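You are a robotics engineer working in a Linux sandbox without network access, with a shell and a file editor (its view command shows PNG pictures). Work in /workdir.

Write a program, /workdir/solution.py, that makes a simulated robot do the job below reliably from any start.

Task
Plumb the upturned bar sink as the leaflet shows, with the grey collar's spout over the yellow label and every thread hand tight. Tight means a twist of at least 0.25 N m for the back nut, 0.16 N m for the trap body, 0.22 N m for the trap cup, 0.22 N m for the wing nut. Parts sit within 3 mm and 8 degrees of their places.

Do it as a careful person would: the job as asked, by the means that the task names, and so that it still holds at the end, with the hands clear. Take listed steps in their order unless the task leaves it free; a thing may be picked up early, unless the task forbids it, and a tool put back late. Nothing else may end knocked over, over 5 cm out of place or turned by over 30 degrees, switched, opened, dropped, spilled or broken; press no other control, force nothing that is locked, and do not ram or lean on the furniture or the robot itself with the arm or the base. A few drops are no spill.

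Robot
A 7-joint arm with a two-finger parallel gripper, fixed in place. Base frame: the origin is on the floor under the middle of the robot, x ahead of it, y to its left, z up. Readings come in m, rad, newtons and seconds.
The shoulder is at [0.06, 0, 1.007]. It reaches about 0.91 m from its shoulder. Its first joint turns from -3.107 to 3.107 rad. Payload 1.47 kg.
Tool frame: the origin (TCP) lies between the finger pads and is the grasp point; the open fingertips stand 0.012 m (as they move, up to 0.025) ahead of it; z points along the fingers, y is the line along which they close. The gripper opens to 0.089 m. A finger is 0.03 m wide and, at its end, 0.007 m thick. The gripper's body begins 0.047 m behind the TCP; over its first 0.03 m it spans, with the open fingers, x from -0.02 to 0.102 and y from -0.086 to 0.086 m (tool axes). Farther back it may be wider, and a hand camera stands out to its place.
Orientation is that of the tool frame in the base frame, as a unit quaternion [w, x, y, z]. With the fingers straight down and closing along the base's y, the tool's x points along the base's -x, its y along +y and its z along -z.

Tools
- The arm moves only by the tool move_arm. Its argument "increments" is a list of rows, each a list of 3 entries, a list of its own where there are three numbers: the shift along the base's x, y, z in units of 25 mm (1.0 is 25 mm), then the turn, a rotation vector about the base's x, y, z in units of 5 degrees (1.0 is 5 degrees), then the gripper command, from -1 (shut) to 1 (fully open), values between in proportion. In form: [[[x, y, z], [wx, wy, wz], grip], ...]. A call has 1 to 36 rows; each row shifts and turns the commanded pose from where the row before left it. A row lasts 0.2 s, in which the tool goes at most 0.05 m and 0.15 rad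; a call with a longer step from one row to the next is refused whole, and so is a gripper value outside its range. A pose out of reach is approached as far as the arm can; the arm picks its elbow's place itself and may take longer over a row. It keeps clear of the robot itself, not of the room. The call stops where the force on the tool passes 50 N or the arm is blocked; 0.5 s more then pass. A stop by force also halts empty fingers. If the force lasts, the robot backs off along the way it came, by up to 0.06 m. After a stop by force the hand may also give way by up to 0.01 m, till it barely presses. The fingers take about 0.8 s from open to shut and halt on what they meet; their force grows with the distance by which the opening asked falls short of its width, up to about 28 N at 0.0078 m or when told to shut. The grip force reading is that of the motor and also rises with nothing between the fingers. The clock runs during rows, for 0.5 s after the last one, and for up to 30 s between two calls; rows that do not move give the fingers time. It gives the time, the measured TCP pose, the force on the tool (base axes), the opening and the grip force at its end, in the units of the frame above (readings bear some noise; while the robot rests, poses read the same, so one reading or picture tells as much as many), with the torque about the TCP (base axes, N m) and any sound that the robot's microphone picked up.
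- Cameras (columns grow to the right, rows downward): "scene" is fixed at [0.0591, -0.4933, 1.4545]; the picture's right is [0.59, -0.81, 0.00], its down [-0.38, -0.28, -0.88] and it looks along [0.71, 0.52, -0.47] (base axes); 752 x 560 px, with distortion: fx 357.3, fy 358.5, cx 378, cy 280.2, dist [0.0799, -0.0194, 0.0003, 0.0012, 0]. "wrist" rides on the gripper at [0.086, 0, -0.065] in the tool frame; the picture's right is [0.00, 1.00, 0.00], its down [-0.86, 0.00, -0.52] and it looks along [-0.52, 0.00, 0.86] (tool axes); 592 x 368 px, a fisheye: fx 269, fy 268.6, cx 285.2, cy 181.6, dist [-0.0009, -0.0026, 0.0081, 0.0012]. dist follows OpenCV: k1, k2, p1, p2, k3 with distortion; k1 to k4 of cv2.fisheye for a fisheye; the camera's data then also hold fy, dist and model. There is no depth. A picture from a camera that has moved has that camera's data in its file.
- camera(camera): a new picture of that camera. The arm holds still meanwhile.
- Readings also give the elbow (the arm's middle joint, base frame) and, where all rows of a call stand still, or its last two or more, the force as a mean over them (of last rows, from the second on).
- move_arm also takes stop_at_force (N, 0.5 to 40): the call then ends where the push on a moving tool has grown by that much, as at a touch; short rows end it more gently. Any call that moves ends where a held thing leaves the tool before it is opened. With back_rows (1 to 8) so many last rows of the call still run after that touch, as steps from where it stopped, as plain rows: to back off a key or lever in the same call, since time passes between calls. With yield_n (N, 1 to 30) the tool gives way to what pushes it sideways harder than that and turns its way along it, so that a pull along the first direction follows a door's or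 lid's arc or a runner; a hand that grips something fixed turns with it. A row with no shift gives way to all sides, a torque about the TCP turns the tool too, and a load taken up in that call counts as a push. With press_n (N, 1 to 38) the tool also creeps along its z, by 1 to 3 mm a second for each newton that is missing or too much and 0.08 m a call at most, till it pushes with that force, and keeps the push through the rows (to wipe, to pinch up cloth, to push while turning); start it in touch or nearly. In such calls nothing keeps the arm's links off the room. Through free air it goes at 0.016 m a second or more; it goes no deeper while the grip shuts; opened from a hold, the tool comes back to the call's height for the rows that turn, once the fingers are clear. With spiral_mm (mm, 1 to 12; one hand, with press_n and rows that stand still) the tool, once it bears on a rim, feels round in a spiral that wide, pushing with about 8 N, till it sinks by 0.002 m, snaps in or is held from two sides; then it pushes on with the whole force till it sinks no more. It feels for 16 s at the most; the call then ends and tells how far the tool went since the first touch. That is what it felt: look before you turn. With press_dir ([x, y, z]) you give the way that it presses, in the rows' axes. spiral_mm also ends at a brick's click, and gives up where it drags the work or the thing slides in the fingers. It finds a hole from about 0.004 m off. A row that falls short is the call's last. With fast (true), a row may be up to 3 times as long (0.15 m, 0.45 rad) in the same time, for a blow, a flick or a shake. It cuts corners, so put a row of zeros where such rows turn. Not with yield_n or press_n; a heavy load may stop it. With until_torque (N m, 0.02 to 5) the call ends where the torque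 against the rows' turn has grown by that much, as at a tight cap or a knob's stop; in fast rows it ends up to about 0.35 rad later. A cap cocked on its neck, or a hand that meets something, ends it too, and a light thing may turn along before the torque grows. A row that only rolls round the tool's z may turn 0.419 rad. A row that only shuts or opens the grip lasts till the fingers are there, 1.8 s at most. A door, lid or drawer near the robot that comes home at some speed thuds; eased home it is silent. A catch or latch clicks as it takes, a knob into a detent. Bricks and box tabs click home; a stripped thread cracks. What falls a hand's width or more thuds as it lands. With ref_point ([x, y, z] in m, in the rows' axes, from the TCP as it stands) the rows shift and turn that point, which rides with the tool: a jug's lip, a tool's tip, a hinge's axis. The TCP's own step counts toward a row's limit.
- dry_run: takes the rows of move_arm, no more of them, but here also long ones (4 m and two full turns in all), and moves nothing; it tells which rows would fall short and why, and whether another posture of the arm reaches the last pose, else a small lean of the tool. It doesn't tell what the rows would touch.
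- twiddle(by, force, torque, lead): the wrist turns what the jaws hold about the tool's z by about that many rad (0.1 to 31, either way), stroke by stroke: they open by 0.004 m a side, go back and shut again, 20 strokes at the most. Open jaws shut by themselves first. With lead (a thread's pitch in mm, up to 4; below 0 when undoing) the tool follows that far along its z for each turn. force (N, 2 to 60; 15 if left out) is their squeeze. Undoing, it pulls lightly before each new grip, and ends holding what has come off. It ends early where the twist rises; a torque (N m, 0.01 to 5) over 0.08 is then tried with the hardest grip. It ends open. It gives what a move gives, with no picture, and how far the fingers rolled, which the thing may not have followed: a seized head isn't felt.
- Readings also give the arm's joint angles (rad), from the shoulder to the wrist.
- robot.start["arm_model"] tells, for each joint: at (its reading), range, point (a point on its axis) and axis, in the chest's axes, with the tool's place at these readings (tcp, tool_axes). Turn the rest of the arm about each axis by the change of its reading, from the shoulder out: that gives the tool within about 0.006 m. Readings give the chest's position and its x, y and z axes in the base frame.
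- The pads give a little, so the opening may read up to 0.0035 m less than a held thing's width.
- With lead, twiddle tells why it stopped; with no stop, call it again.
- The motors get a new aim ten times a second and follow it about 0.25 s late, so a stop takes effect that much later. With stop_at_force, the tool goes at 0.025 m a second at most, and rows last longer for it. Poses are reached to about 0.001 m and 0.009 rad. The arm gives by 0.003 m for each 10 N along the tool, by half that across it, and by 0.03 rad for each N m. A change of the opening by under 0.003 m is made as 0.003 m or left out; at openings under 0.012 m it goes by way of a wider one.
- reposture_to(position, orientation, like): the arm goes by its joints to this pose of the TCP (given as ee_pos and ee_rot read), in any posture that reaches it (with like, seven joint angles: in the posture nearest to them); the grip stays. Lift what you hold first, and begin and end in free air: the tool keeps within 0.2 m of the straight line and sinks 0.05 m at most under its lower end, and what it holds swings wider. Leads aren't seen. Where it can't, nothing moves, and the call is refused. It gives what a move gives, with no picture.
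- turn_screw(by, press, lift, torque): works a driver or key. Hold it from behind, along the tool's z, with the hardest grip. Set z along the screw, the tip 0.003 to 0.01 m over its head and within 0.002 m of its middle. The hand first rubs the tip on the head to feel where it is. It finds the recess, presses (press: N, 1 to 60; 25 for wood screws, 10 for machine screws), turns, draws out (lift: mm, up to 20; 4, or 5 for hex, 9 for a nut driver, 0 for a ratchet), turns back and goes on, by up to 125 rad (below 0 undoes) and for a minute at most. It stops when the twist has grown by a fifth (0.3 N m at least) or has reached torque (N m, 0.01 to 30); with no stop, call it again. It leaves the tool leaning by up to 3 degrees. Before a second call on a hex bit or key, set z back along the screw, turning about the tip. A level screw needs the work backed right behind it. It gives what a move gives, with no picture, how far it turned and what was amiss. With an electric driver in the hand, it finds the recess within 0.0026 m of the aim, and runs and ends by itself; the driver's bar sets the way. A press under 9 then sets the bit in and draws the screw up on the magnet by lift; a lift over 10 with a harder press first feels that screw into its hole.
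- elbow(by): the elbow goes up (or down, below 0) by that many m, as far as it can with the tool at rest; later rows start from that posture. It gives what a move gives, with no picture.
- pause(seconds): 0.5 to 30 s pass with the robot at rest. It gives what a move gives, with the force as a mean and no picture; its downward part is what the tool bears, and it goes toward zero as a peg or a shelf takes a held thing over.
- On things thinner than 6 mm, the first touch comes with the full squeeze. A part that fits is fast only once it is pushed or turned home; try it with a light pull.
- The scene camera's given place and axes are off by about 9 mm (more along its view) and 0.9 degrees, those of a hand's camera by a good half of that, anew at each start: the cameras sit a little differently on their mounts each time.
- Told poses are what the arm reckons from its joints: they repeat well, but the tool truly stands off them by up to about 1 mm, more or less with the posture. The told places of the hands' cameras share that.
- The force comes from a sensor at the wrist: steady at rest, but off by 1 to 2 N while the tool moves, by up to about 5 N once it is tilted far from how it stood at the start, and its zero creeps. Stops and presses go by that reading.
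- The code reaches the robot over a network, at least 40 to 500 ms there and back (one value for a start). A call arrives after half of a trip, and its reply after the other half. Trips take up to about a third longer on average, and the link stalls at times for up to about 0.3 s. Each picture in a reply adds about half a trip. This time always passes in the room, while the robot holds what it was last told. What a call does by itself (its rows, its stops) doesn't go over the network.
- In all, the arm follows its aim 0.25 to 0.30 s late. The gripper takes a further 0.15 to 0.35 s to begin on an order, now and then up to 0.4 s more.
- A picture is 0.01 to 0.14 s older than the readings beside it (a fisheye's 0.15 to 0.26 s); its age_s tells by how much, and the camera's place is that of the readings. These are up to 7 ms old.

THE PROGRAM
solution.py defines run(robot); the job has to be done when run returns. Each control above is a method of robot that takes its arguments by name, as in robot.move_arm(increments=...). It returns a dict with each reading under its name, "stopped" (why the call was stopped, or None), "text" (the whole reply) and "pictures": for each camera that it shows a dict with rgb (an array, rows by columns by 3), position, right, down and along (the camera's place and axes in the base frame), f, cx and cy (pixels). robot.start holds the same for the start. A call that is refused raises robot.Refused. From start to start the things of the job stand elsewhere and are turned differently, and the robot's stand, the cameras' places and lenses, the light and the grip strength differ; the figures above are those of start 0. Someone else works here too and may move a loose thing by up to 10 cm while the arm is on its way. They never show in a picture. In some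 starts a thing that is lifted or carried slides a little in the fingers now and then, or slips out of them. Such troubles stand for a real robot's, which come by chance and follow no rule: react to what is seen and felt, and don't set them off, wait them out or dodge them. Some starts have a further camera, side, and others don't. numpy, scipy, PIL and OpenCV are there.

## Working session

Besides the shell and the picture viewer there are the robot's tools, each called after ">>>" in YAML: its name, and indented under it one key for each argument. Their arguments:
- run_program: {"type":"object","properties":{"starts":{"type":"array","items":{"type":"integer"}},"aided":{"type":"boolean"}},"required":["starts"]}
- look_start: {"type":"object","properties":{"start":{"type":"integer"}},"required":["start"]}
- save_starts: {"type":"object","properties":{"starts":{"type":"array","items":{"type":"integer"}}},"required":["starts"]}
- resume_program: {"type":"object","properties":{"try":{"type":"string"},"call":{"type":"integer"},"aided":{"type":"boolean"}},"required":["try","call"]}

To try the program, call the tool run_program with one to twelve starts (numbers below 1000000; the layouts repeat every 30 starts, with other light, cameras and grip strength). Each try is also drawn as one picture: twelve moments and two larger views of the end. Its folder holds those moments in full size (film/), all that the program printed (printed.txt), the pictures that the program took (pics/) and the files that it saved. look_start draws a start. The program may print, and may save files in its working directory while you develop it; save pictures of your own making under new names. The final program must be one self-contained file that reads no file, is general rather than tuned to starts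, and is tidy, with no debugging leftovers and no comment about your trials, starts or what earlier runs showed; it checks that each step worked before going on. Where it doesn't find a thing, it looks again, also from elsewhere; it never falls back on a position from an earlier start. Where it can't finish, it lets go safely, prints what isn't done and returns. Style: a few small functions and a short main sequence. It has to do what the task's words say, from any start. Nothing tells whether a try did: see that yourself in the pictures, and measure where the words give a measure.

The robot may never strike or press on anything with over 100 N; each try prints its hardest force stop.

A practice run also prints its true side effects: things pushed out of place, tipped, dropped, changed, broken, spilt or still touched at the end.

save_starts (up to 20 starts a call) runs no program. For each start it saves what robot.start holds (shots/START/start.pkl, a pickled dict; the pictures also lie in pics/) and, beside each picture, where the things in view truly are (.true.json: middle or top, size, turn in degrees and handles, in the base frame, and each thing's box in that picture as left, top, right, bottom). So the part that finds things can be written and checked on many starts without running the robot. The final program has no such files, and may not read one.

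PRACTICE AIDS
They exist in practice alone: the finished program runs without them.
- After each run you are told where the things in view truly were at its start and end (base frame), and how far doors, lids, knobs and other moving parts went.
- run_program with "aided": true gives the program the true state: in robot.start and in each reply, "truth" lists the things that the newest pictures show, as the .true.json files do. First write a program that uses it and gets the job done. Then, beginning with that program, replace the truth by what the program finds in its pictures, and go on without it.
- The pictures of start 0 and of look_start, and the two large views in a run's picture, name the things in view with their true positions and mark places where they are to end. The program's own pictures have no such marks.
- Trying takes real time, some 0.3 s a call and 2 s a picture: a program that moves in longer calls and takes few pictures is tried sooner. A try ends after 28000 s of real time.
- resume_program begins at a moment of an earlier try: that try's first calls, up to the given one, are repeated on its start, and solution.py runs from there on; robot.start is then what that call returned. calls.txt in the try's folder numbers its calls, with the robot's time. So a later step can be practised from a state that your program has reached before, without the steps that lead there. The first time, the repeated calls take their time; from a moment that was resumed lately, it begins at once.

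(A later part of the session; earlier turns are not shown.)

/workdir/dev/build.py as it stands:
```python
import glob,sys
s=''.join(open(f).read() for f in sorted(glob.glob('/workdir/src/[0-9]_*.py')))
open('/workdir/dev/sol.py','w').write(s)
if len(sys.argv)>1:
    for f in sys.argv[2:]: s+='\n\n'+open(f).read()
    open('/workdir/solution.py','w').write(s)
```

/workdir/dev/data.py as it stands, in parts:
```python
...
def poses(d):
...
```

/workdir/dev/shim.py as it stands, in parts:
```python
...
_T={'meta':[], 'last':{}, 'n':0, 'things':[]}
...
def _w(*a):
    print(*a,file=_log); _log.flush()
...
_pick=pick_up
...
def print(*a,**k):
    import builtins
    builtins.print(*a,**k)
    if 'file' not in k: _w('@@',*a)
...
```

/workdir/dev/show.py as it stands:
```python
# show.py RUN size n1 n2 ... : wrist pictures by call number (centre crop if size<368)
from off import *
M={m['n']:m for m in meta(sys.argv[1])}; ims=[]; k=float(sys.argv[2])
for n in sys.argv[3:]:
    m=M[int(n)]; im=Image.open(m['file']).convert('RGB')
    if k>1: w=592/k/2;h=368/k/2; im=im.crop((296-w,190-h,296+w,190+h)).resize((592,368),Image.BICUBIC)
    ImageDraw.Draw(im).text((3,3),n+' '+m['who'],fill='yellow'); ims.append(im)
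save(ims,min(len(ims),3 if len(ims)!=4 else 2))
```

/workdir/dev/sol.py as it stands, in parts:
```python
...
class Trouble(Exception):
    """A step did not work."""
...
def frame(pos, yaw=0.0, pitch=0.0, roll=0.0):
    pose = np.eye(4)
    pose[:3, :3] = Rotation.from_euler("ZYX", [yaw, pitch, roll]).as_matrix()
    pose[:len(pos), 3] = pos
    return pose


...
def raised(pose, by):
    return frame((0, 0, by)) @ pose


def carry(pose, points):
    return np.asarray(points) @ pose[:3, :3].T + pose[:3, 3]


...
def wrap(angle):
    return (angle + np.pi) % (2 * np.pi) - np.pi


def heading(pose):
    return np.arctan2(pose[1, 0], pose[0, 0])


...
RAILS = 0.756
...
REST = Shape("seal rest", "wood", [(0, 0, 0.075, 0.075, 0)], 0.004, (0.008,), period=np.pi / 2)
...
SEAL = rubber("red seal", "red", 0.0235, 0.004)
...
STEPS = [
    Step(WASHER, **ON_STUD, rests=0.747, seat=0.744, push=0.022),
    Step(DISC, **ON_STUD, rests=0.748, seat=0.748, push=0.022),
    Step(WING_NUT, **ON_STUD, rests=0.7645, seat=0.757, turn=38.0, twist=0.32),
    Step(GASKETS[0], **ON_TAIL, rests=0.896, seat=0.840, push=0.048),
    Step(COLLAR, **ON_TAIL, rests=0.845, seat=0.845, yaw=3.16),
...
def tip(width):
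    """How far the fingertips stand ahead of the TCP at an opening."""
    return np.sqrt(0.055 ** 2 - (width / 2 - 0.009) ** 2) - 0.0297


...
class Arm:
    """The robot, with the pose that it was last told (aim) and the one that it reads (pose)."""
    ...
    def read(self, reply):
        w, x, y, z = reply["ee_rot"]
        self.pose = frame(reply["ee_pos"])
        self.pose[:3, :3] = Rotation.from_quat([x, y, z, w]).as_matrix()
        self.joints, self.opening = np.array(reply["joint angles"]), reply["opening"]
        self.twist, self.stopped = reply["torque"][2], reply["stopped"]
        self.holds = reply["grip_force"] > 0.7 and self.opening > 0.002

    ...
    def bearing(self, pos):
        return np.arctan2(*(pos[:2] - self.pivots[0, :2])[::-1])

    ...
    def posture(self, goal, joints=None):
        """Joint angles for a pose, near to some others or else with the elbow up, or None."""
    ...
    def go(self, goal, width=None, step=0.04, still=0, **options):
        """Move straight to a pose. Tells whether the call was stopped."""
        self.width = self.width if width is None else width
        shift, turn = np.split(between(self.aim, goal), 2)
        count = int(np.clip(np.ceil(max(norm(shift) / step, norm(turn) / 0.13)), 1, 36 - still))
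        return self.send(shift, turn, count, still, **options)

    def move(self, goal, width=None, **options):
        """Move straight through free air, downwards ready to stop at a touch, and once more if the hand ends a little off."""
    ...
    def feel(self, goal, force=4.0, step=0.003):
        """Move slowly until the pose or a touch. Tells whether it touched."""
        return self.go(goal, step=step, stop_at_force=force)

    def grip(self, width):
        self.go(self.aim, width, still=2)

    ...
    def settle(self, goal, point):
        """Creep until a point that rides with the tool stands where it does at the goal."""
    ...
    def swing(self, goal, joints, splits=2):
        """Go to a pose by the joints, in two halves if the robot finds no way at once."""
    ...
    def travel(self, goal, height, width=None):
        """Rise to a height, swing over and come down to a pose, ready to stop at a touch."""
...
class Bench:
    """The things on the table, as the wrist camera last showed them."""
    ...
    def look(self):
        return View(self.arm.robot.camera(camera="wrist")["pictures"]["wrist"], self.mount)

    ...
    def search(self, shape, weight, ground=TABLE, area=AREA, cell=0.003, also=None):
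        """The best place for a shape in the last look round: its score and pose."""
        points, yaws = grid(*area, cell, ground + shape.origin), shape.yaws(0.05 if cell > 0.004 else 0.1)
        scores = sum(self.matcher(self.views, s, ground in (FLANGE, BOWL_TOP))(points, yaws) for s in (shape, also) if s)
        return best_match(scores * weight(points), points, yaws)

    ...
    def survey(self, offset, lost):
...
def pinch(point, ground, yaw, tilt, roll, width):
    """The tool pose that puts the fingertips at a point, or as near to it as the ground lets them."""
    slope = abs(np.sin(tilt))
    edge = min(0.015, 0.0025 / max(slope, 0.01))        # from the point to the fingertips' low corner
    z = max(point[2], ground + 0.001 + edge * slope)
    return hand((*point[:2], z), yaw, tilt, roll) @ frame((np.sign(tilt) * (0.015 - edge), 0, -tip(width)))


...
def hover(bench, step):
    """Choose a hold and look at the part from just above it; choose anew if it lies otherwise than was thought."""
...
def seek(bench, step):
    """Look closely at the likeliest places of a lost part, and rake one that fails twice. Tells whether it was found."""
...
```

>>> run_program:
  starts: [323,362,363,369,317,245,228,367]

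```text
start 323: the program ran to its end; ended at 462 s after 290 calls; force stops 0; side effects: none; picture: runs/061_start323/film.png
truly, at the start (base frame, m): bar sink middle [0.516, 0.094, 0.818], turned -91.0 degrees; black gasket middle [0.436, 0.383, 0.758], turned -93.0 degrees; overflow collar middle [0.726, 0.197, 0.749], turned 95.0 degrees; black gasket middle [0.432, 0.307, 0.758], turned -93.0 degrees; dip tube middle [0.641, -0.275, 0.777], turned -109.0 degrees; red seal middle [0.512, 0.379, 0.758], turned -93.0 degrees; blue washer middle [0.508, 0.303, 0.758], turned -93.0 degrees; clamp disc middle [0.551, -0.306, 0.744], turned 62.0 degrees; back nut middle [0.609, 0.366, 0.746], turned 122.0 degrees; trap body middle [0.671, -0.127, 0.765], turned 157.0 degrees; trap cup middle [0.433, -0.17, 0.768], turned 82.0 degrees; wing nut middle [0.518, -0.164, 0.75], turned -79.0 degrees; seal rest middle [0.472, 0.343, 0.748], turned -93.0 degrees
truly, at the end (base frame, m): bar sink middle [0.516, 0.094, 0.818], turned -91.0 degrees; black gasket middle [0.434, 0.38, 0.758], turned -93.0 degrees; overflow collar middle [0.726, 0.197, 0.749], turned 95.0 degrees; black gasket middle [0.43, 0.304, 0.758], turned -93.0 degrees; dip tube middle [0.641, -0.275, 0.777], turned -109.0 degrees; red seal middle [0.519, 0.389, 0.756], turned -60.0 degrees; blue washer middle [0.506, 0.3, 0.758], turned -93.0 degrees; clamp disc middle [0.551, -0.306, 0.744], turned 62.0 degrees; back nut middle [0.609, 0.366, 0.746], turned 122.0 degrees; trap body middle [0.671, -0.127, 0.765], turned 157.0 degrees; trap cup middle [0.433, -0.17, 0.768], turned 82.0 degrees; wing nut middle [0.518, -0.164, 0.75], turned -79.0 degrees; seal rest middle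 [0.47, 0.34, 0.748], turned -93.0 degrees

start 362: the program ran to its end; ended at 489 s after 260 calls; force stops 0; side effects: none; picture: runs/061_start362/film.png
truly, at the start (base frame, m): bar sink middle [0.501, 0.09, 0.818], turned 87.0 degrees; black gasket middle [0.408, 0.419, 0.758], turned -102.0 degrees; overflow collar middle [0.541, 0.532, 0.749], turned -22.0 degrees; black gasket middle [0.392, 0.345, 0.758], turned -102.0 degrees; dip tube middle [0.334, -0.092, 0.777], turned 163.0 degrees; red seal middle [0.482, 0.404, 0.758], turned -102.0 degrees; blue washer middle [0.467, 0.329, 0.758], turned -102.0 degrees; clamp disc middle [0.392, -0.16, 0.744], turned 9.0 degrees; back nut middle [0.575, 0.403, 0.746], turned -177.0 degrees; trap body middle [0.495, -0.285, 0.765], turned -48.0 degrees; trap cup middle [0.498, -0.154, 0.768], turned 141.0 degrees; wing nut middle [0.329, 0.22, 0.75], turned 54.0 degrees
truly, at the end (base frame, m): bar sink middle [0.501, 0.09, 0.818], turned 87.0 degrees; black gasket middle [0.416, 0.422, 0.758], turned -104.0 degrees; overflow collar middle [0.541, 0.532, 0.749], turned -22.0 degrees; black gasket middle [0.397, 0.349, 0.758], turned -103.0 degrees; dip tube middle [0.334, -0.092, 0.777], turned 163.0 degrees; red seal middle [0.419, 0.329, 0.759], turned -110.0 degrees; blue washer middle [0.471, 0.331, 0.758], turned -104.0 degrees; clamp disc middle [0.392, -0.16, 0.744], turned 9.0 degrees; back nut middle [0.575, 0.403, 0.746], turned -177.0 degrees; trap body middle [0.495, -0.285, 0.765], turned -48.0 degrees; trap cup middle [0.498, -0.154, 0.768], turned 141.0 degrees; wing nut middle [0.329, 0.22, 0.75], turned 54.0 degrees; seal rest middle [0.443, 0.376, 0.748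], turned -104.0 degrees

start 363: the program ran to its end; ended at 513 s after 310 calls; force stops 0; side effects: none; picture: runs/061_start363/film.png
truly, at the start (base frame, m): bar sink middle [0.527, 0.145, 0.818], turned -90.0 degrees; black gasket middle [0.437, 0.473, 0.758], turned -116.0 degrees; overflow collar middle [0.708, 0.349, 0.749], turned -48.0 degrees; black gasket middle [0.404, 0.405, 0.758], turned -116.0 degrees; dip tube middle [0.56, -0.072, 0.777], turned -10.0 degrees; red seal middle [0.505, 0.44, 0.758], turned -116.0 degrees; blue washer middle [0.473, 0.372, 0.758], turned -116.0 degrees; clamp disc middle [0.724, -0.095, 0.744], turned 132.0 degrees; back nut middle [0.35, 0.249, 0.746], turned 161.0 degrees; trap body middle [0.733, 0.086, 0.765], turned 14.0 degrees; trap cup middle [0.457, -0.198, 0.768], turned 111.0 degrees; wing nut middle [0.355, 0.078, 0.75], turned -19.0 degrees; seal rest middle [0.455, 0.423, 0.748], turned -116.0 degrees
truly, at the end (base frame, m): bar sink middle [0.527, 0.145, 0.818], turned -90.0 degrees; black gasket middle [0.437, 0.474, 0.758], turned -115.0 degrees; overflow collar middle [0.708, 0.349, 0.749], turned -48.0 degrees; black gasket middle [0.404, 0.406, 0.758], turned -115.0 degrees; dip tube middle [0.56, -0.072, 0.777], turned -10.0 degrees; red seal middle [0.518, 0.42, 0.756], turned -104.0 degrees; blue washer middle [0.473, 0.373, 0.758], turned -115.0 degrees; clamp disc middle [0.724, -0.095, 0.744], turned 132.0 degrees; back nut middle [0.35, 0.249, 0.746], turned 161.0 degrees; trap body middle [0.733, 0.086, 0.765], turned 14.0 degrees; trap cup middle [0.457, -0.198, 0.768], turned 111.0 degrees; wing nut middle [0.355, 0.078, 0.75], turned -19.0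 degrees; seal rest middle [0.455, 0.424, 0.748], turned -115.0 degrees

start 369: the program ran to its end; ended at 485 s after 267 calls; force stops 0; side effects: none; picture: runs/061_start369/film.png
truly, at the start (base frame, m): bar sink middle [0.489, 0.124, 0.818], turned 1.0 degrees; black gasket middle [0.427, 0.387, 0.758], turned -90.0 degrees; overflow collar middle [0.69, 0.356, 0.749], turned 37.0 degrees; black gasket middle [0.427, 0.311, 0.758], turned -90.0 degrees; dip tube middle [0.654, -0.179, 0.777], turned -134.0 degrees; red seal middle [0.503, 0.387, 0.758], turned -90.0 degrees; blue washer middle [0.503, 0.311, 0.758], turned -90.0 degrees; clamp disc middle [0.499, -0.304, 0.744], turned -172.0 degrees; back nut middle [0.389, 0.504, 0.746], turned -68.0 degrees; trap body middle [0.467, -0.108, 0.765], turned -56.0 degrees; trap cup middle [0.608, -0.064, 0.768], turned -152.0 degrees; wing nut middle [0.385, -0.252, 0.75], turned -75.0 degrees
truly, at the end (base frame, m): bar sink middle [0.489, 0.124, 0.818], turned 1.0 degrees; black gasket middle [0.427, 0.387, 0.758], turned -90.0 degrees; overflow collar middle [0.69, 0.356, 0.749], turned 37.0 degrees; black gasket middle [0.427, 0.311, 0.758], turned -90.0 degrees; dip tube middle [0.654, -0.179, 0.777], turned -134.0 degrees; red seal middle [0.497, 0.388, 0.758], turned -93.0 degrees; blue washer middle [0.503, 0.311, 0.758], turned -90.0 degrees; clamp disc middle [0.499, -0.304, 0.744], turned -172.0 degrees; back nut middle [0.389, 0.504, 0.746], turned -68.0 degrees; trap body middle [0.467, -0.108, 0.765], turned -56.0 degrees; trap cup middle [0.608, -0.064, 0.768], turned -152.0 degrees; wing nut middle [0.385, -0.252, 0.75], turned -75.0 degrees; seal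 rest middle [0.465, 0.349, 0.748], turned -90.0 degrees; waste leaflet middle [0.913, 0.164, 0.873], turned -86.0 degrees

start 317: the program ran to its end; ended at 666 s after 287 calls; force stops 0; side effects: none; picture: runs/061_start317/film.png
truly, at the start (base frame, m): bar sink middle [0.52, 0.091, 0.818], turned -180.0 degrees; black gasket middle [0.338, 0.356, 0.758], turned -87.0 degrees; overflow collar middle [0.407, 0.509, 0.749], turned -159.0 degrees; black gasket middle [0.342, 0.28, 0.758], turned -87.0 degrees; dip tube middle [0.544, -0.208, 0.777], turned 106.0 degrees; red seal middle [0.414, 0.36, 0.758], turned -87.0 degrees; blue washer middle [0.418, 0.284, 0.758], turned -87.0 degrees; clamp disc middle [0.354, -0.148, 0.744], turned 142.0 degrees; back nut middle [0.618, 0.477, 0.746], turned -169.0 degrees; trap body middle [0.699, -0.186, 0.765], turned -106.0 degrees; trap cup middle [0.499, -0.1, 0.768], turned -21.0 degrees; wing nut middle [0.421, -0.149, 0.75], turned 157.0 degrees; seal rest middle [0.378, 0.32, 0.748], turned -87.0 degrees
truly, at the end (base frame, m): bar sink middle [0.52, 0.091, 0.818], turned -180.0 degrees; black gasket middle [0.338, 0.356, 0.758], turned -87.0 degrees; overflow collar middle [0.407, 0.509, 0.749], turned -159.0 degrees; black gasket middle [0.342, 0.28, 0.758], turned -87.0 degrees; dip tube middle [0.544, -0.208, 0.777], turned 106.0 degrees; red seal middle [0.431, 0.341, 0.758], turned -97.0 degrees; blue washer middle [0.418, 0.284, 0.758], turned -87.0 degrees; clamp disc middle [0.354, -0.148, 0.744], turned 142.0 degrees; back nut middle [0.618, 0.477, 0.746], turned -169.0 degrees; trap body middle [0.699, -0.186, 0.765], turned -106.0 degrees; trap cup middle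 [0.499, -0.1, 0.768], turned -21.0 degrees; wing nut middle [0.421, -0.149, 0.75], turned 157.0 degrees; seal rest middle [0.378, 0.32, 0.748], turned -87.0 degrees

start 245: the program ran to its end; ended at 536 s after 316 calls; force stops 0; side effects: none; picture: runs/061_start245/film.png
truly, at the start (base frame, m): bar sink middle [0.482, 0.12, 0.818], turned -90.0 degrees; black gasket middle [0.371, 0.468, 0.758], turned -86.0 degrees; overflow collar middle [0.555, 0.413, 0.749], turned 117.0 degrees; black gasket middle [0.377, 0.392, 0.758], turned -86.0 degrees; dip tube middle [0.681, 0.148, 0.777], turned 128.0 degrees; red seal middle [0.447, 0.474, 0.758], turned -86.0 degrees; blue washer middle [0.452, 0.398, 0.758], turned -86.0 degrees; clamp disc middle [0.649, -0.109, 0.744], turned -94.0 degrees; back nut middle [0.589, 0.547, 0.746], turned -132.0 degrees; trap body middle [0.507, -0.175, 0.765], turned -113.0 degrees; trap cup middle [0.353, -0.127, 0.768], turned -174.0 degrees; wing nut middle [0.324, 0.047, 0.75], turned -100.0 degrees
truly, at the end (base frame, m): bar sink middle [0.482, 0.12, 0.818], turned -90.0 degrees; black gasket middle [0.37, 0.468, 0.758], turned -86.0 degrees; overflow collar middle [0.555, 0.413, 0.749], turned 117.0 degrees; black gasket middle [0.376, 0.392, 0.758], turned -86.0 degrees; dip tube middle [0.681, 0.148, 0.777], turned 128.0 degrees; red seal middle [0.465, 0.461, 0.757], turned -162.0 degrees; blue washer middle [0.452, 0.398, 0.758], turned -86.0 degrees; clamp disc middle [0.649, -0.109, 0.744], turned -94.0 degrees; back nut middle [0.589, 0.547, 0.746], turned -132.0 degrees; trap body middle [0.507, -0.175, 0.765], turned -113.0 degrees; trap cup middle [0.353, -0.127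, 0.768], turned -174.0 degrees; wing nut middle [0.324, 0.047, 0.75], turned -100.0 degrees; seal rest middle [0.411, 0.433, 0.748], turned -86.0 degrees

start 228: the program ran to its end; ended at 553 s after 287 calls; force stops 0; side effects: none; picture: runs/061_start228/film.png
truly, at the start (base frame, m): bar sink middle [0.561, 0.159, 0.818], turned -90.0 degrees; black gasket middle [0.5, 0.438, 0.758], turned -90.0 degrees; overflow collar middle [0.664, 0.488, 0.749], turned -102.0 degrees; black gasket middle [0.5, 0.362, 0.758], turned -90.0 degrees; dip tube middle [0.813, -0.215, 0.777], turned 74.0 degrees; red seal middle [0.576, 0.438, 0.758], turned -90.0 degrees; blue washer middle [0.576, 0.362, 0.758], turned -90.0 degrees; clamp disc middle [0.752, 0.096, 0.744], turned -160.0 degrees; back nut middle [0.812, 0.415, 0.746], turned -77.0 degrees; trap body middle [0.589, -0.072, 0.765], turned -125.0 degrees; trap cup middle [0.678, -0.276, 0.768], turned 18.0 degrees; wing nut middle [0.763, -0.125, 0.75], turned -83.0 degrees
truly, at the end (base frame, m): bar sink middle [0.561, 0.159, 0.818], turned -90.0 degrees; black gasket middle [0.501, 0.439, 0.758], turned -90.0 degrees; overflow collar middle [0.664, 0.488, 0.749], turned -102.0 degrees; black gasket middle [0.501, 0.363, 0.758], turned -90.0 degrees; dip tube middle [0.813, -0.215, 0.777], turned 74.0 degrees; red seal middle [0.545, 0.425, 0.761], turned -121.0 degrees; blue washer middle [0.577, 0.362, 0.758], turned -90.0 degrees; clamp disc middle [0.752, 0.096, 0.744], turned -160.0 degrees; back nut middle [0.812, 0.415, 0.746], turned -77.0 degrees; trap body middle [0.589, -0.072, 0.765], turned -125.0 degrees; trap cup middle [0.678, -0.276, 0.768], turned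 18.0 degrees; wing nut middle [0.763, -0.125, 0.75], turned -83.0 degrees; seal rest middle [0.539, 0.4, 0.748], turned -90.0 degrees

start 367: the program ran to its end; ended at 283 s after 155 calls; force stops 0; side effects: none; picture: runs/061_start367/film.png
truly, at the start (base frame, m): bar sink middle [0.546, 0.181, 0.818], turned -2.0 degrees; black gasket middle [0.395, 0.435, 0.758], turned -92.0 degrees; overflow collar middle [0.615, 0.513, 0.749], turned -114.0 degrees; black gasket middle [0.393, 0.359, 0.758], turned -92.0 degrees; dip tube middle [0.502, -0.013, 0.777], turned -2.0 degrees; red seal middle [0.471, 0.433, 0.758], turned -92.0 degrees; blue washer middle [0.469, 0.357, 0.758], turned -92.0 degrees; clamp disc middle [0.345, 0.07, 0.744], turned 172.0 degrees; back nut middle [0.489, 0.544, 0.746], turned 178.0 degrees; trap body middle [0.493, -0.112, 0.765], turned 169.0 degrees; trap cup middle [0.586, -0.245, 0.768], turned 27.0 degrees; wing nut middle [0.697, -0.092, 0.75], turned -59.0 degrees
truly, at the end (base frame, m): bar sink middle [0.546, 0.181, 0.818], turned -2.0 degrees; black gasket middle [0.394, 0.436, 0.758], turned -94.0 degrees; overflow collar middle [0.615, 0.513, 0.749], turned -114.0 degrees; black gasket middle [0.393, 0.358, 0.758], turned -91.0 degrees; dip tube middle [0.502, -0.013, 0.777], turned -2.0 degrees; red seal middle [0.42, 0.371, 0.759], turned 97.0 degrees; blue washer middle [0.469, 0.357, 0.758], turned -92.0 degrees; clamp disc middle [0.345, 0.07, 0.744], turned 172.0 degrees; back nut middle [0.489, 0.544, 0.746], turned 178.0 degrees; trap body middle [0.493, -0.112, 0.765], turned 169.0 degrees; trap cup middle [0.586, -0.245, 0.768], turned 27.0 degrees; wing nut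 middle [0.697, -0.092, 0.75], turned -59.0 degrees
```

```bash
cd /workdir; for r in runs/061_*; do echo $r; grep -h "TRIAL" $r/log.txt | awk '{printf "%s:%s/%s/%s ", $3,$5,$10,$14} END {print ""}'; done
```

```text
runs/061_start228
C:0.1/27.7/6.1 A:1.2/28.2/None B:1.3/17.4/None C:-0.1/28.1/None A:1.3/27.7/None B:1.2/10.4/None C:0.0/27.2/None A:1.0/27.8/None B:1.1/9.8/None C:0.0/27.9/None A:1.0/27.7/7.6 
runs/061_start245
B:1.0/17.3/None C:0.0/27.4/4.7 A:0.9/27.9/None B:1.2/18.2/None C:0.0/27.7/1.1 B:1.1/16.6/None C:0.0/28.3/4.0 A:0.8/28.1/None B:1.1/17.9/1.4 C:-0.5/27.6/None A:0.5/27.8/None 
runs/061_start317
B:1.2/16.7/None C:0.0/28.1/None A:1.2/28.1/None B:1.2/10.7/None C:0.1/28.2/None A:0.9/28.2/7.1 B:0.9/17.4/None A:0.9/28.1/None 
runs/061_start323
A:1.0/27.9/None B:1.0/9.6/None C:0.1/28.1/None A:0.8/28.2/None B:1.3/9.7/None C:-0.1/27.9/None A:0.9/28.2/None B:1.0/13.5/None C:-0.5/27.5/None A:0.6/27.7/None B:1.3/13.8/None C:0.0/27.6/6.4 
runs/061_start362
C:0.1/26.6/None A:0.9/26.7/None B:1.2/16.8/None C:0.1/26.9/None A:1.2/26.7/None B:1.3/16.3/1.5 C:0.0/27.7/None A:1.0/27.0/None B:1.1/16.1/None C:0.1/27.0/4.9 A:1.2/27.3/None 
runs/061_start363
C:0.0/25.3/None A:1.1/24.7/None B:1.2/9.1/8.3 C:0.0/25.1/None A:1.0/25.2/None B:0.9/15.7/None C:0.0/24.9/None A:1.0/24.4/None B:1.0/9.4/None C:0.0/24.9/None A:1.2/24.4/None B:1.0/8.7/None 
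runs/061_start367
B:1.2/16.8/None C:0.0/27.1/None A:1.4/27.1/None B:1.0/16.9/None C:0.1/27.3/4.5 
runs/061_start369
A:1.4/28.3/2.2 B:1.2/17.0/None C:0.0/27.9/None A:1.1/27.7/None B:0.9/16.6/None C:0.1/27.4/None A:1.0/28.1/None B:1.2/10.4/None C:0.0/28.2/None A:1.0/27.7/None B:0.9/17.8/None C:0.0/28.3/None 
```

```bash
cd /workdir && python3 - <<'EOF'
import glob,re
for f in sorted(glob.glob('runs/061*/log.txt')):
    L=open(f).read().split('\n')
    for i,l in enumerate(L):
        if l.startswith('TRIAL'):
            j=max(k for k in range(i) if '_take>grip' in L[k])
            o=[float(re.search(r' o([\d.]+)',x).group(1))*1000 for x in L[j:i] if re.search(r' o([\d.]+)',x)]
            t=re.search(r' y(\S+) t(\d+)',L[j]).groups()
            if 'None' not in l or max(o)-min(o)>0.25: print(f[5:17],l.split()[2],t,' '.join(f'{x:.1f}' for x in o), l.split()[-1])
EOF
grep -h "## hold red seal" runs/0[456]*/log.txt | awk '{print $NF}' | sort -n | uniq -c | tr '\n' ' '; echo;  grep -h "## hold .* gasket" runs/0[456]*/log.txt | awk '{print $NF}' | sort -n | uniq -c | tr '\n' ' '; grep -h "heard" runs/061*/log.txt | cut -c 100- | head -5
```

```text
061_start228 C ('0.71', '0') 9.9 9.9 9.9 9.9 0.0 6.1
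061_start228 A ('0.70', '0') 9.9 9.9 9.9 9.9 9.9 0.0 7.6
061_start245 C ('0.88', '0') 9.6 9.6 9.6 9.6 0.0 4.7
061_start245 A ('2.09', '15') 10.0 9.6 9.6 9.6 9.6 9.6 9.6 9.6 None
061_start245 C ('2.10', '16') 10.0 0.0 1.1
061_start245 C ('1.64', '23') 10.0 10.0 10.0 0.0 4.0
061_start245 B ('1.65', '24') 10.0 6.0 1.4
061_start317 A ('0.79', '0') 9.6 9.6 9.6 9.6 0.0 7.1
061_start323 B ('0.70', '0') 9.9 9.9 9.9 9.6 9.6 9.6 9.6 9.6 None
061_start323 C ('0.70', '0') 9.9 9.9 4.8 4.8 4.8 4.8 4.8 4.8 None
061_start323 C ('1.92', '16') 10.8 10.8 10.8 10.8 10.5 10.5 10.5 10.5 None
061_start323 B ('1.92', '15') 10.5 10.5 10.8 10.8 10.8 10.8 10.8 10.5 None
061_start323 C ('1.91', '16') 9.9 9.9 9.9 9.9 9.9 0.0 6.4
061_start362 B ('0.76', '0') 9.9 9.9 9.1 8.8 8.8 8.8 8.8 8.8 None
061_start362 B ('0.76', '0') 9.9 4.8 1.5
061_start362 C ('0.76', '0') 9.9 9.9 9.9 0.0 4.9
061_start362 A ('1.47', '24') 9.9 4.8 4.8 4.8 4.8 4.8 4.8 4.8 None
061_start363 B ('0.38', '0') 10.1 10.1 10.1 10.1 10.1 10.1 5.6 8.3
061_start363 C ('1.08', '24') 10.9 10.9 10.4 10.4 10.4 10.4 10.4 10.4 None
061_start367 C ('0.81', '0') 9.6 9.6 9.6 0.0 4.5
061_start369 A ('0.72', '0') 9.9 9.6 0.0 2.2
     41 0      20 1       2 2       1 7.5       1 20.1       1 21.1       1 27.5       1 33.6       1 158       3 179       2 180 
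    149 0       8 1       1 2       1 3       1 3.9       1 4.4       2 5       1 7.2       1 7.4       1 19.5       1 19.8       1 21.2       1 21.3       1 26       1 27.5       1 27.6       1 28       1 33.4       1 34.0       1 179       1 180 .1 STOP the held thing left the tool; the commanded pose is now the measured one heard: thud
```

```bash
cd /workdir && for r in $(ls -d runs/0[0-3]*); do [ -f $r/log.txt ] && grep -h -B2 -A4 "## took red seal" $r/log.txt | grep -o " o0[0-9.]* g[0-9.]*\|^--" | tr '\n' ' ' | cut -c1-260 | sed "s#^#$r#" ; done | head -30
```

```text
runs/032_start102 o0.0385 g0.9  o0.0385 g0.9  o0.0385 g0.8  o0.0385 g1.4  o0.0385 g1.9 
runs/034_start120 o0.0385 g1.5  o0.0385 g0.7  o0.0385 g0.8  o0.0385 g1.8  o0.0385 g1.2 --  o0.0385 g0.8  o0.0382 g0.1  o0.0382 g0.1  o0.0382 g0.1  o0.0382 g0.1 
runs/034_start121 o0.0392 g1.2  o0.0381 g0.1  o0.0381 g0.0  o0.0381 g0.0  o0.0381 g0.0 --  o0.0383 g0.8  o0.0383 g1.0  o0.0383 g0.7  o0.0383 g1.3  o0.0383 g1.0 
runs/034_start138 o0.0384 g1.3  o0.038 g0.1  o0.038 g0.0  o0.038 g0.1  o0.038 g0.1 --  o0.0388 g2.3  o0.038 g0.0  o0.038 g0.1  o0.038 g0.0  o0.038 g0.0 
runs/037_start151 o0.0104 g21.2  o0.0104 g20.9  o0.0104 g20.8  o0.0104 g20.5  o0.0104 g21.3 
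runs/039_start186 o0.0096 g28.0  o0.0096 g28.5  o0.0096 g27.7  o0.0096 g27.9  o0.0096 g28.1 
runs/039_start187 o0.01 g22.7  o0.0 g17.9  o0.0 g18.9  o0.0 g19.0 --  o0.0104 g23.1  o0.0104 g22.9  o0.0104 g22.8  o0.0104 g22.7  o0.0104 g22.9 
runs/039_start189 o0.0099 g28.3  o0.0 g22.6  o0.0 g22.3  o0.0 g22.6 
runs/039_start191 o0.01 g28.1  o0.01 g27.4  o0.01 g27.9  o0.01 g27.7  o0.01 g27.6 
```

```bash
cd /workdir/dev && n=$(grep -B2 "## hold red seal" ../runs/060_start360/log.txt | head -1 | cut -d' ' -f1); m=$(grep -B2 "## hold upper" ../runs/060_start360/log.txt | head -1 | cut -d' ' -f1); a=$(grep -B1 "## took red seal" ../runs/060_start360/log.txt | head -1 | cut -d' ' -f1); b=$(grep -B1 "## locate red seal" ../runs/060_start360/log.txt | head -1 | cut -d' ' -f1); python3 show.py 060_start360 2.2 $n $m $a $b
```

```text
(no output)
```

View /tmp/a.png

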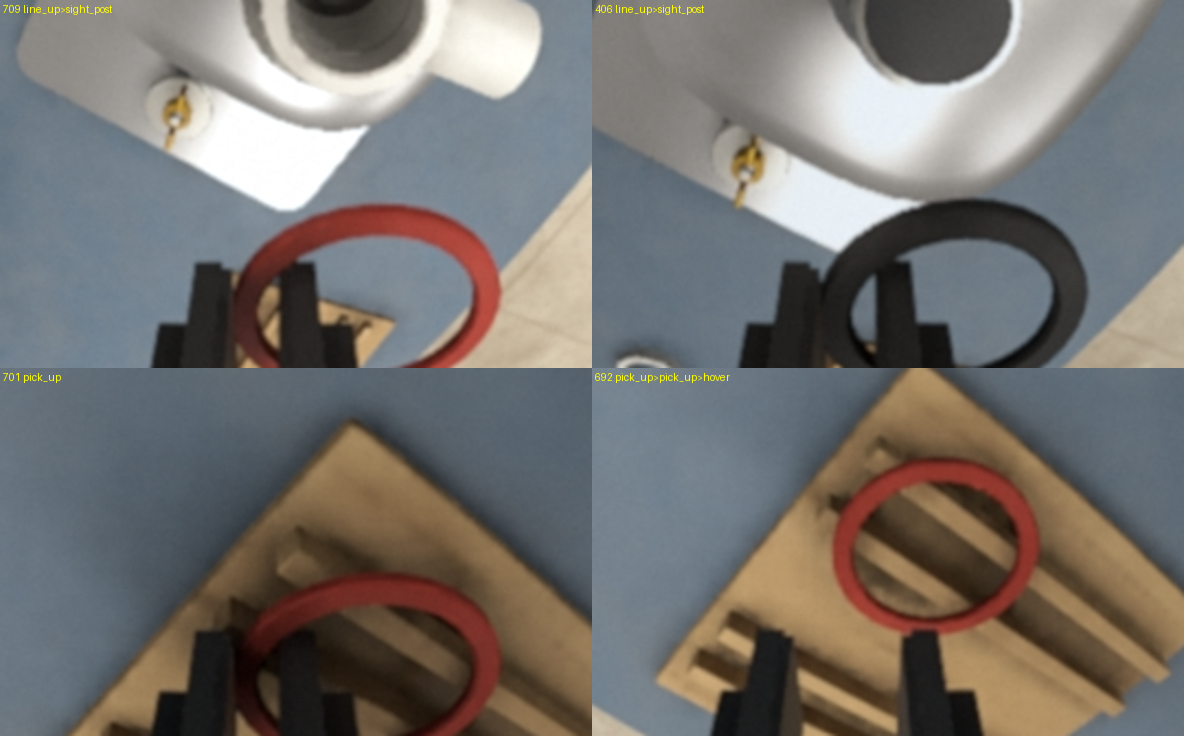

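```bash
cd /workdir && cat > dev/x2.py <<'EOF'
def _deep(bench, step, name):
    arm=bench.arm; hover(bench,step); pose=bench.poses.pop(SEAL); pose=frame((*pose[:2,3],RAILS),heading(pose))
    rails=heading(bench.poses[REST]); b=arm.bearing(pose[:3,3])
    if name=='D':
        yaw=min((rails,rails+np.pi),key=lambda y:abs(wrap(y-b))); across=frame((),yaw)[:3,1]
        side=np.sign(across@(pose-bench.poses[REST])[:3,3]); out=side*across; held=0.0109
        tool=pinch(pose[:3,3]+out*(0.058-held)/2+(0,0,0.0015),RAILS,yaw,0,0,held)
        arm.travel(raised(tool,0.015),0.85,held+0.008); arm.settle(raised(tool,0.015),(0,0,0))
        arm.feel(tool,3)
        arm.go(frame(0.012*out)@tool,step=0.003)
        tool=frame(0.0095*out)@tool
        arm.go(tool)
        t=arm.feel(raised(tool,-0.006),3)
        pose=frame(0.0095*out)@pose
    else:
        yaw=min((rails+np.pi/2,rails-np.pi/2),key=lambda y:abs(wrap(y-b))); across=frame((),yaw)[:3,1]; held=0.007
        out=across*np.sign(across@(pose-bench.poses[REST])[:3,3])
        tool=pinch(pose[:3,3]+out*(0.058-held)/2+(0,0,-0.002)-0.0015*frame((),yaw)[:3,0]*_SG,0.74,yaw,0.5,0,held)
        arm.travel(raised(tool,0.02),0.85,held+0.01); arm.settle(raised(tool,0.02),(0,0,0))
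        t=arm.feel(tool,3)
    arm.grip(0)
    if not arm.holds or t: raise Trouble(f'no hold {t}')
    return inv(arm.pose)@pose
_SG=-1
def _run(robot):
    bench=Bench(Arm(robot)); arm=bench.arm; step=STEPS[8]
    bench.survey(0,None)
    hover(bench,step); home0=bench.poses[SEAL].copy(); ok=True
    for k in range(14):
        name='DT'[k%2] if ok else 'A'
        try:
            if SEAL not in bench.poses:
                bench.survey(0,SEAL)
                if not seek(bench,step): break
            if name=='A':
                _pick(bench,step); inside=bench.held.inside; bench.held=None
            else: inside=_deep(bench,step,name)
            if k<2: bench.look()
            t0=_T['time']; home=arm.aim; o=arm.opening; g=_T['last']['grip_force']; slip=None
            try:
                if arm.go(raised(home,0.03),step=0.025): raise Trouble('lift')
                home=frame(home0[:3,3],heading(home@inside))@inv(inside)
                for dzz,turn in((0.06,0.4),(0.04,-0.1),(0.07,-0.5),(0.04,0),(0.06,0.4),(0.02,0)):
                    goal=raised(home@inside@frame((),turn)@inv(inside),dzz)
                    j=arm.posture(goal,arm.joints)
                    if j is not None: arm.swing(goal,j)
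                if not arm.holds or arm.opening<o-0.002: raise Trouble('gone')
            except Trouble as e: slip=round(_T['time']-t0,1)
            _w('TRIAL',k,name,'o',o,'g',g,'slip',slip)
            bench.poses[SEAL]=home0.copy(); ok=slip is None
            if ok:
                arm.move(raised(home,0.001))
            arm.grip(0.02)
        except Trouble as e:
            _w('@@',e); bench.poses.pop(SEAL,None); arm.aim=arm.pose; ok=False; arm.grip(0.02)
    arm.move(raised(arm.aim,0.1))
EOF
cd dev; python3 -c "
from sol import *
t=pinch(np.array([0,0,0.754]),0.74,0,0.5,0,0.007); print(carry(t,[(x,0,tip(0.007)) for x in(-0.015,0.015)]))"; cd ..
python3 dev/build.py x dev/shim.py dev/x2.py
```

```text
[[-4.57621930e-03  0.00000000e+00  7.51500000e-01]
 [ 2.17512576e-02  3.85185989e-34  7.65882766e-01]]
```

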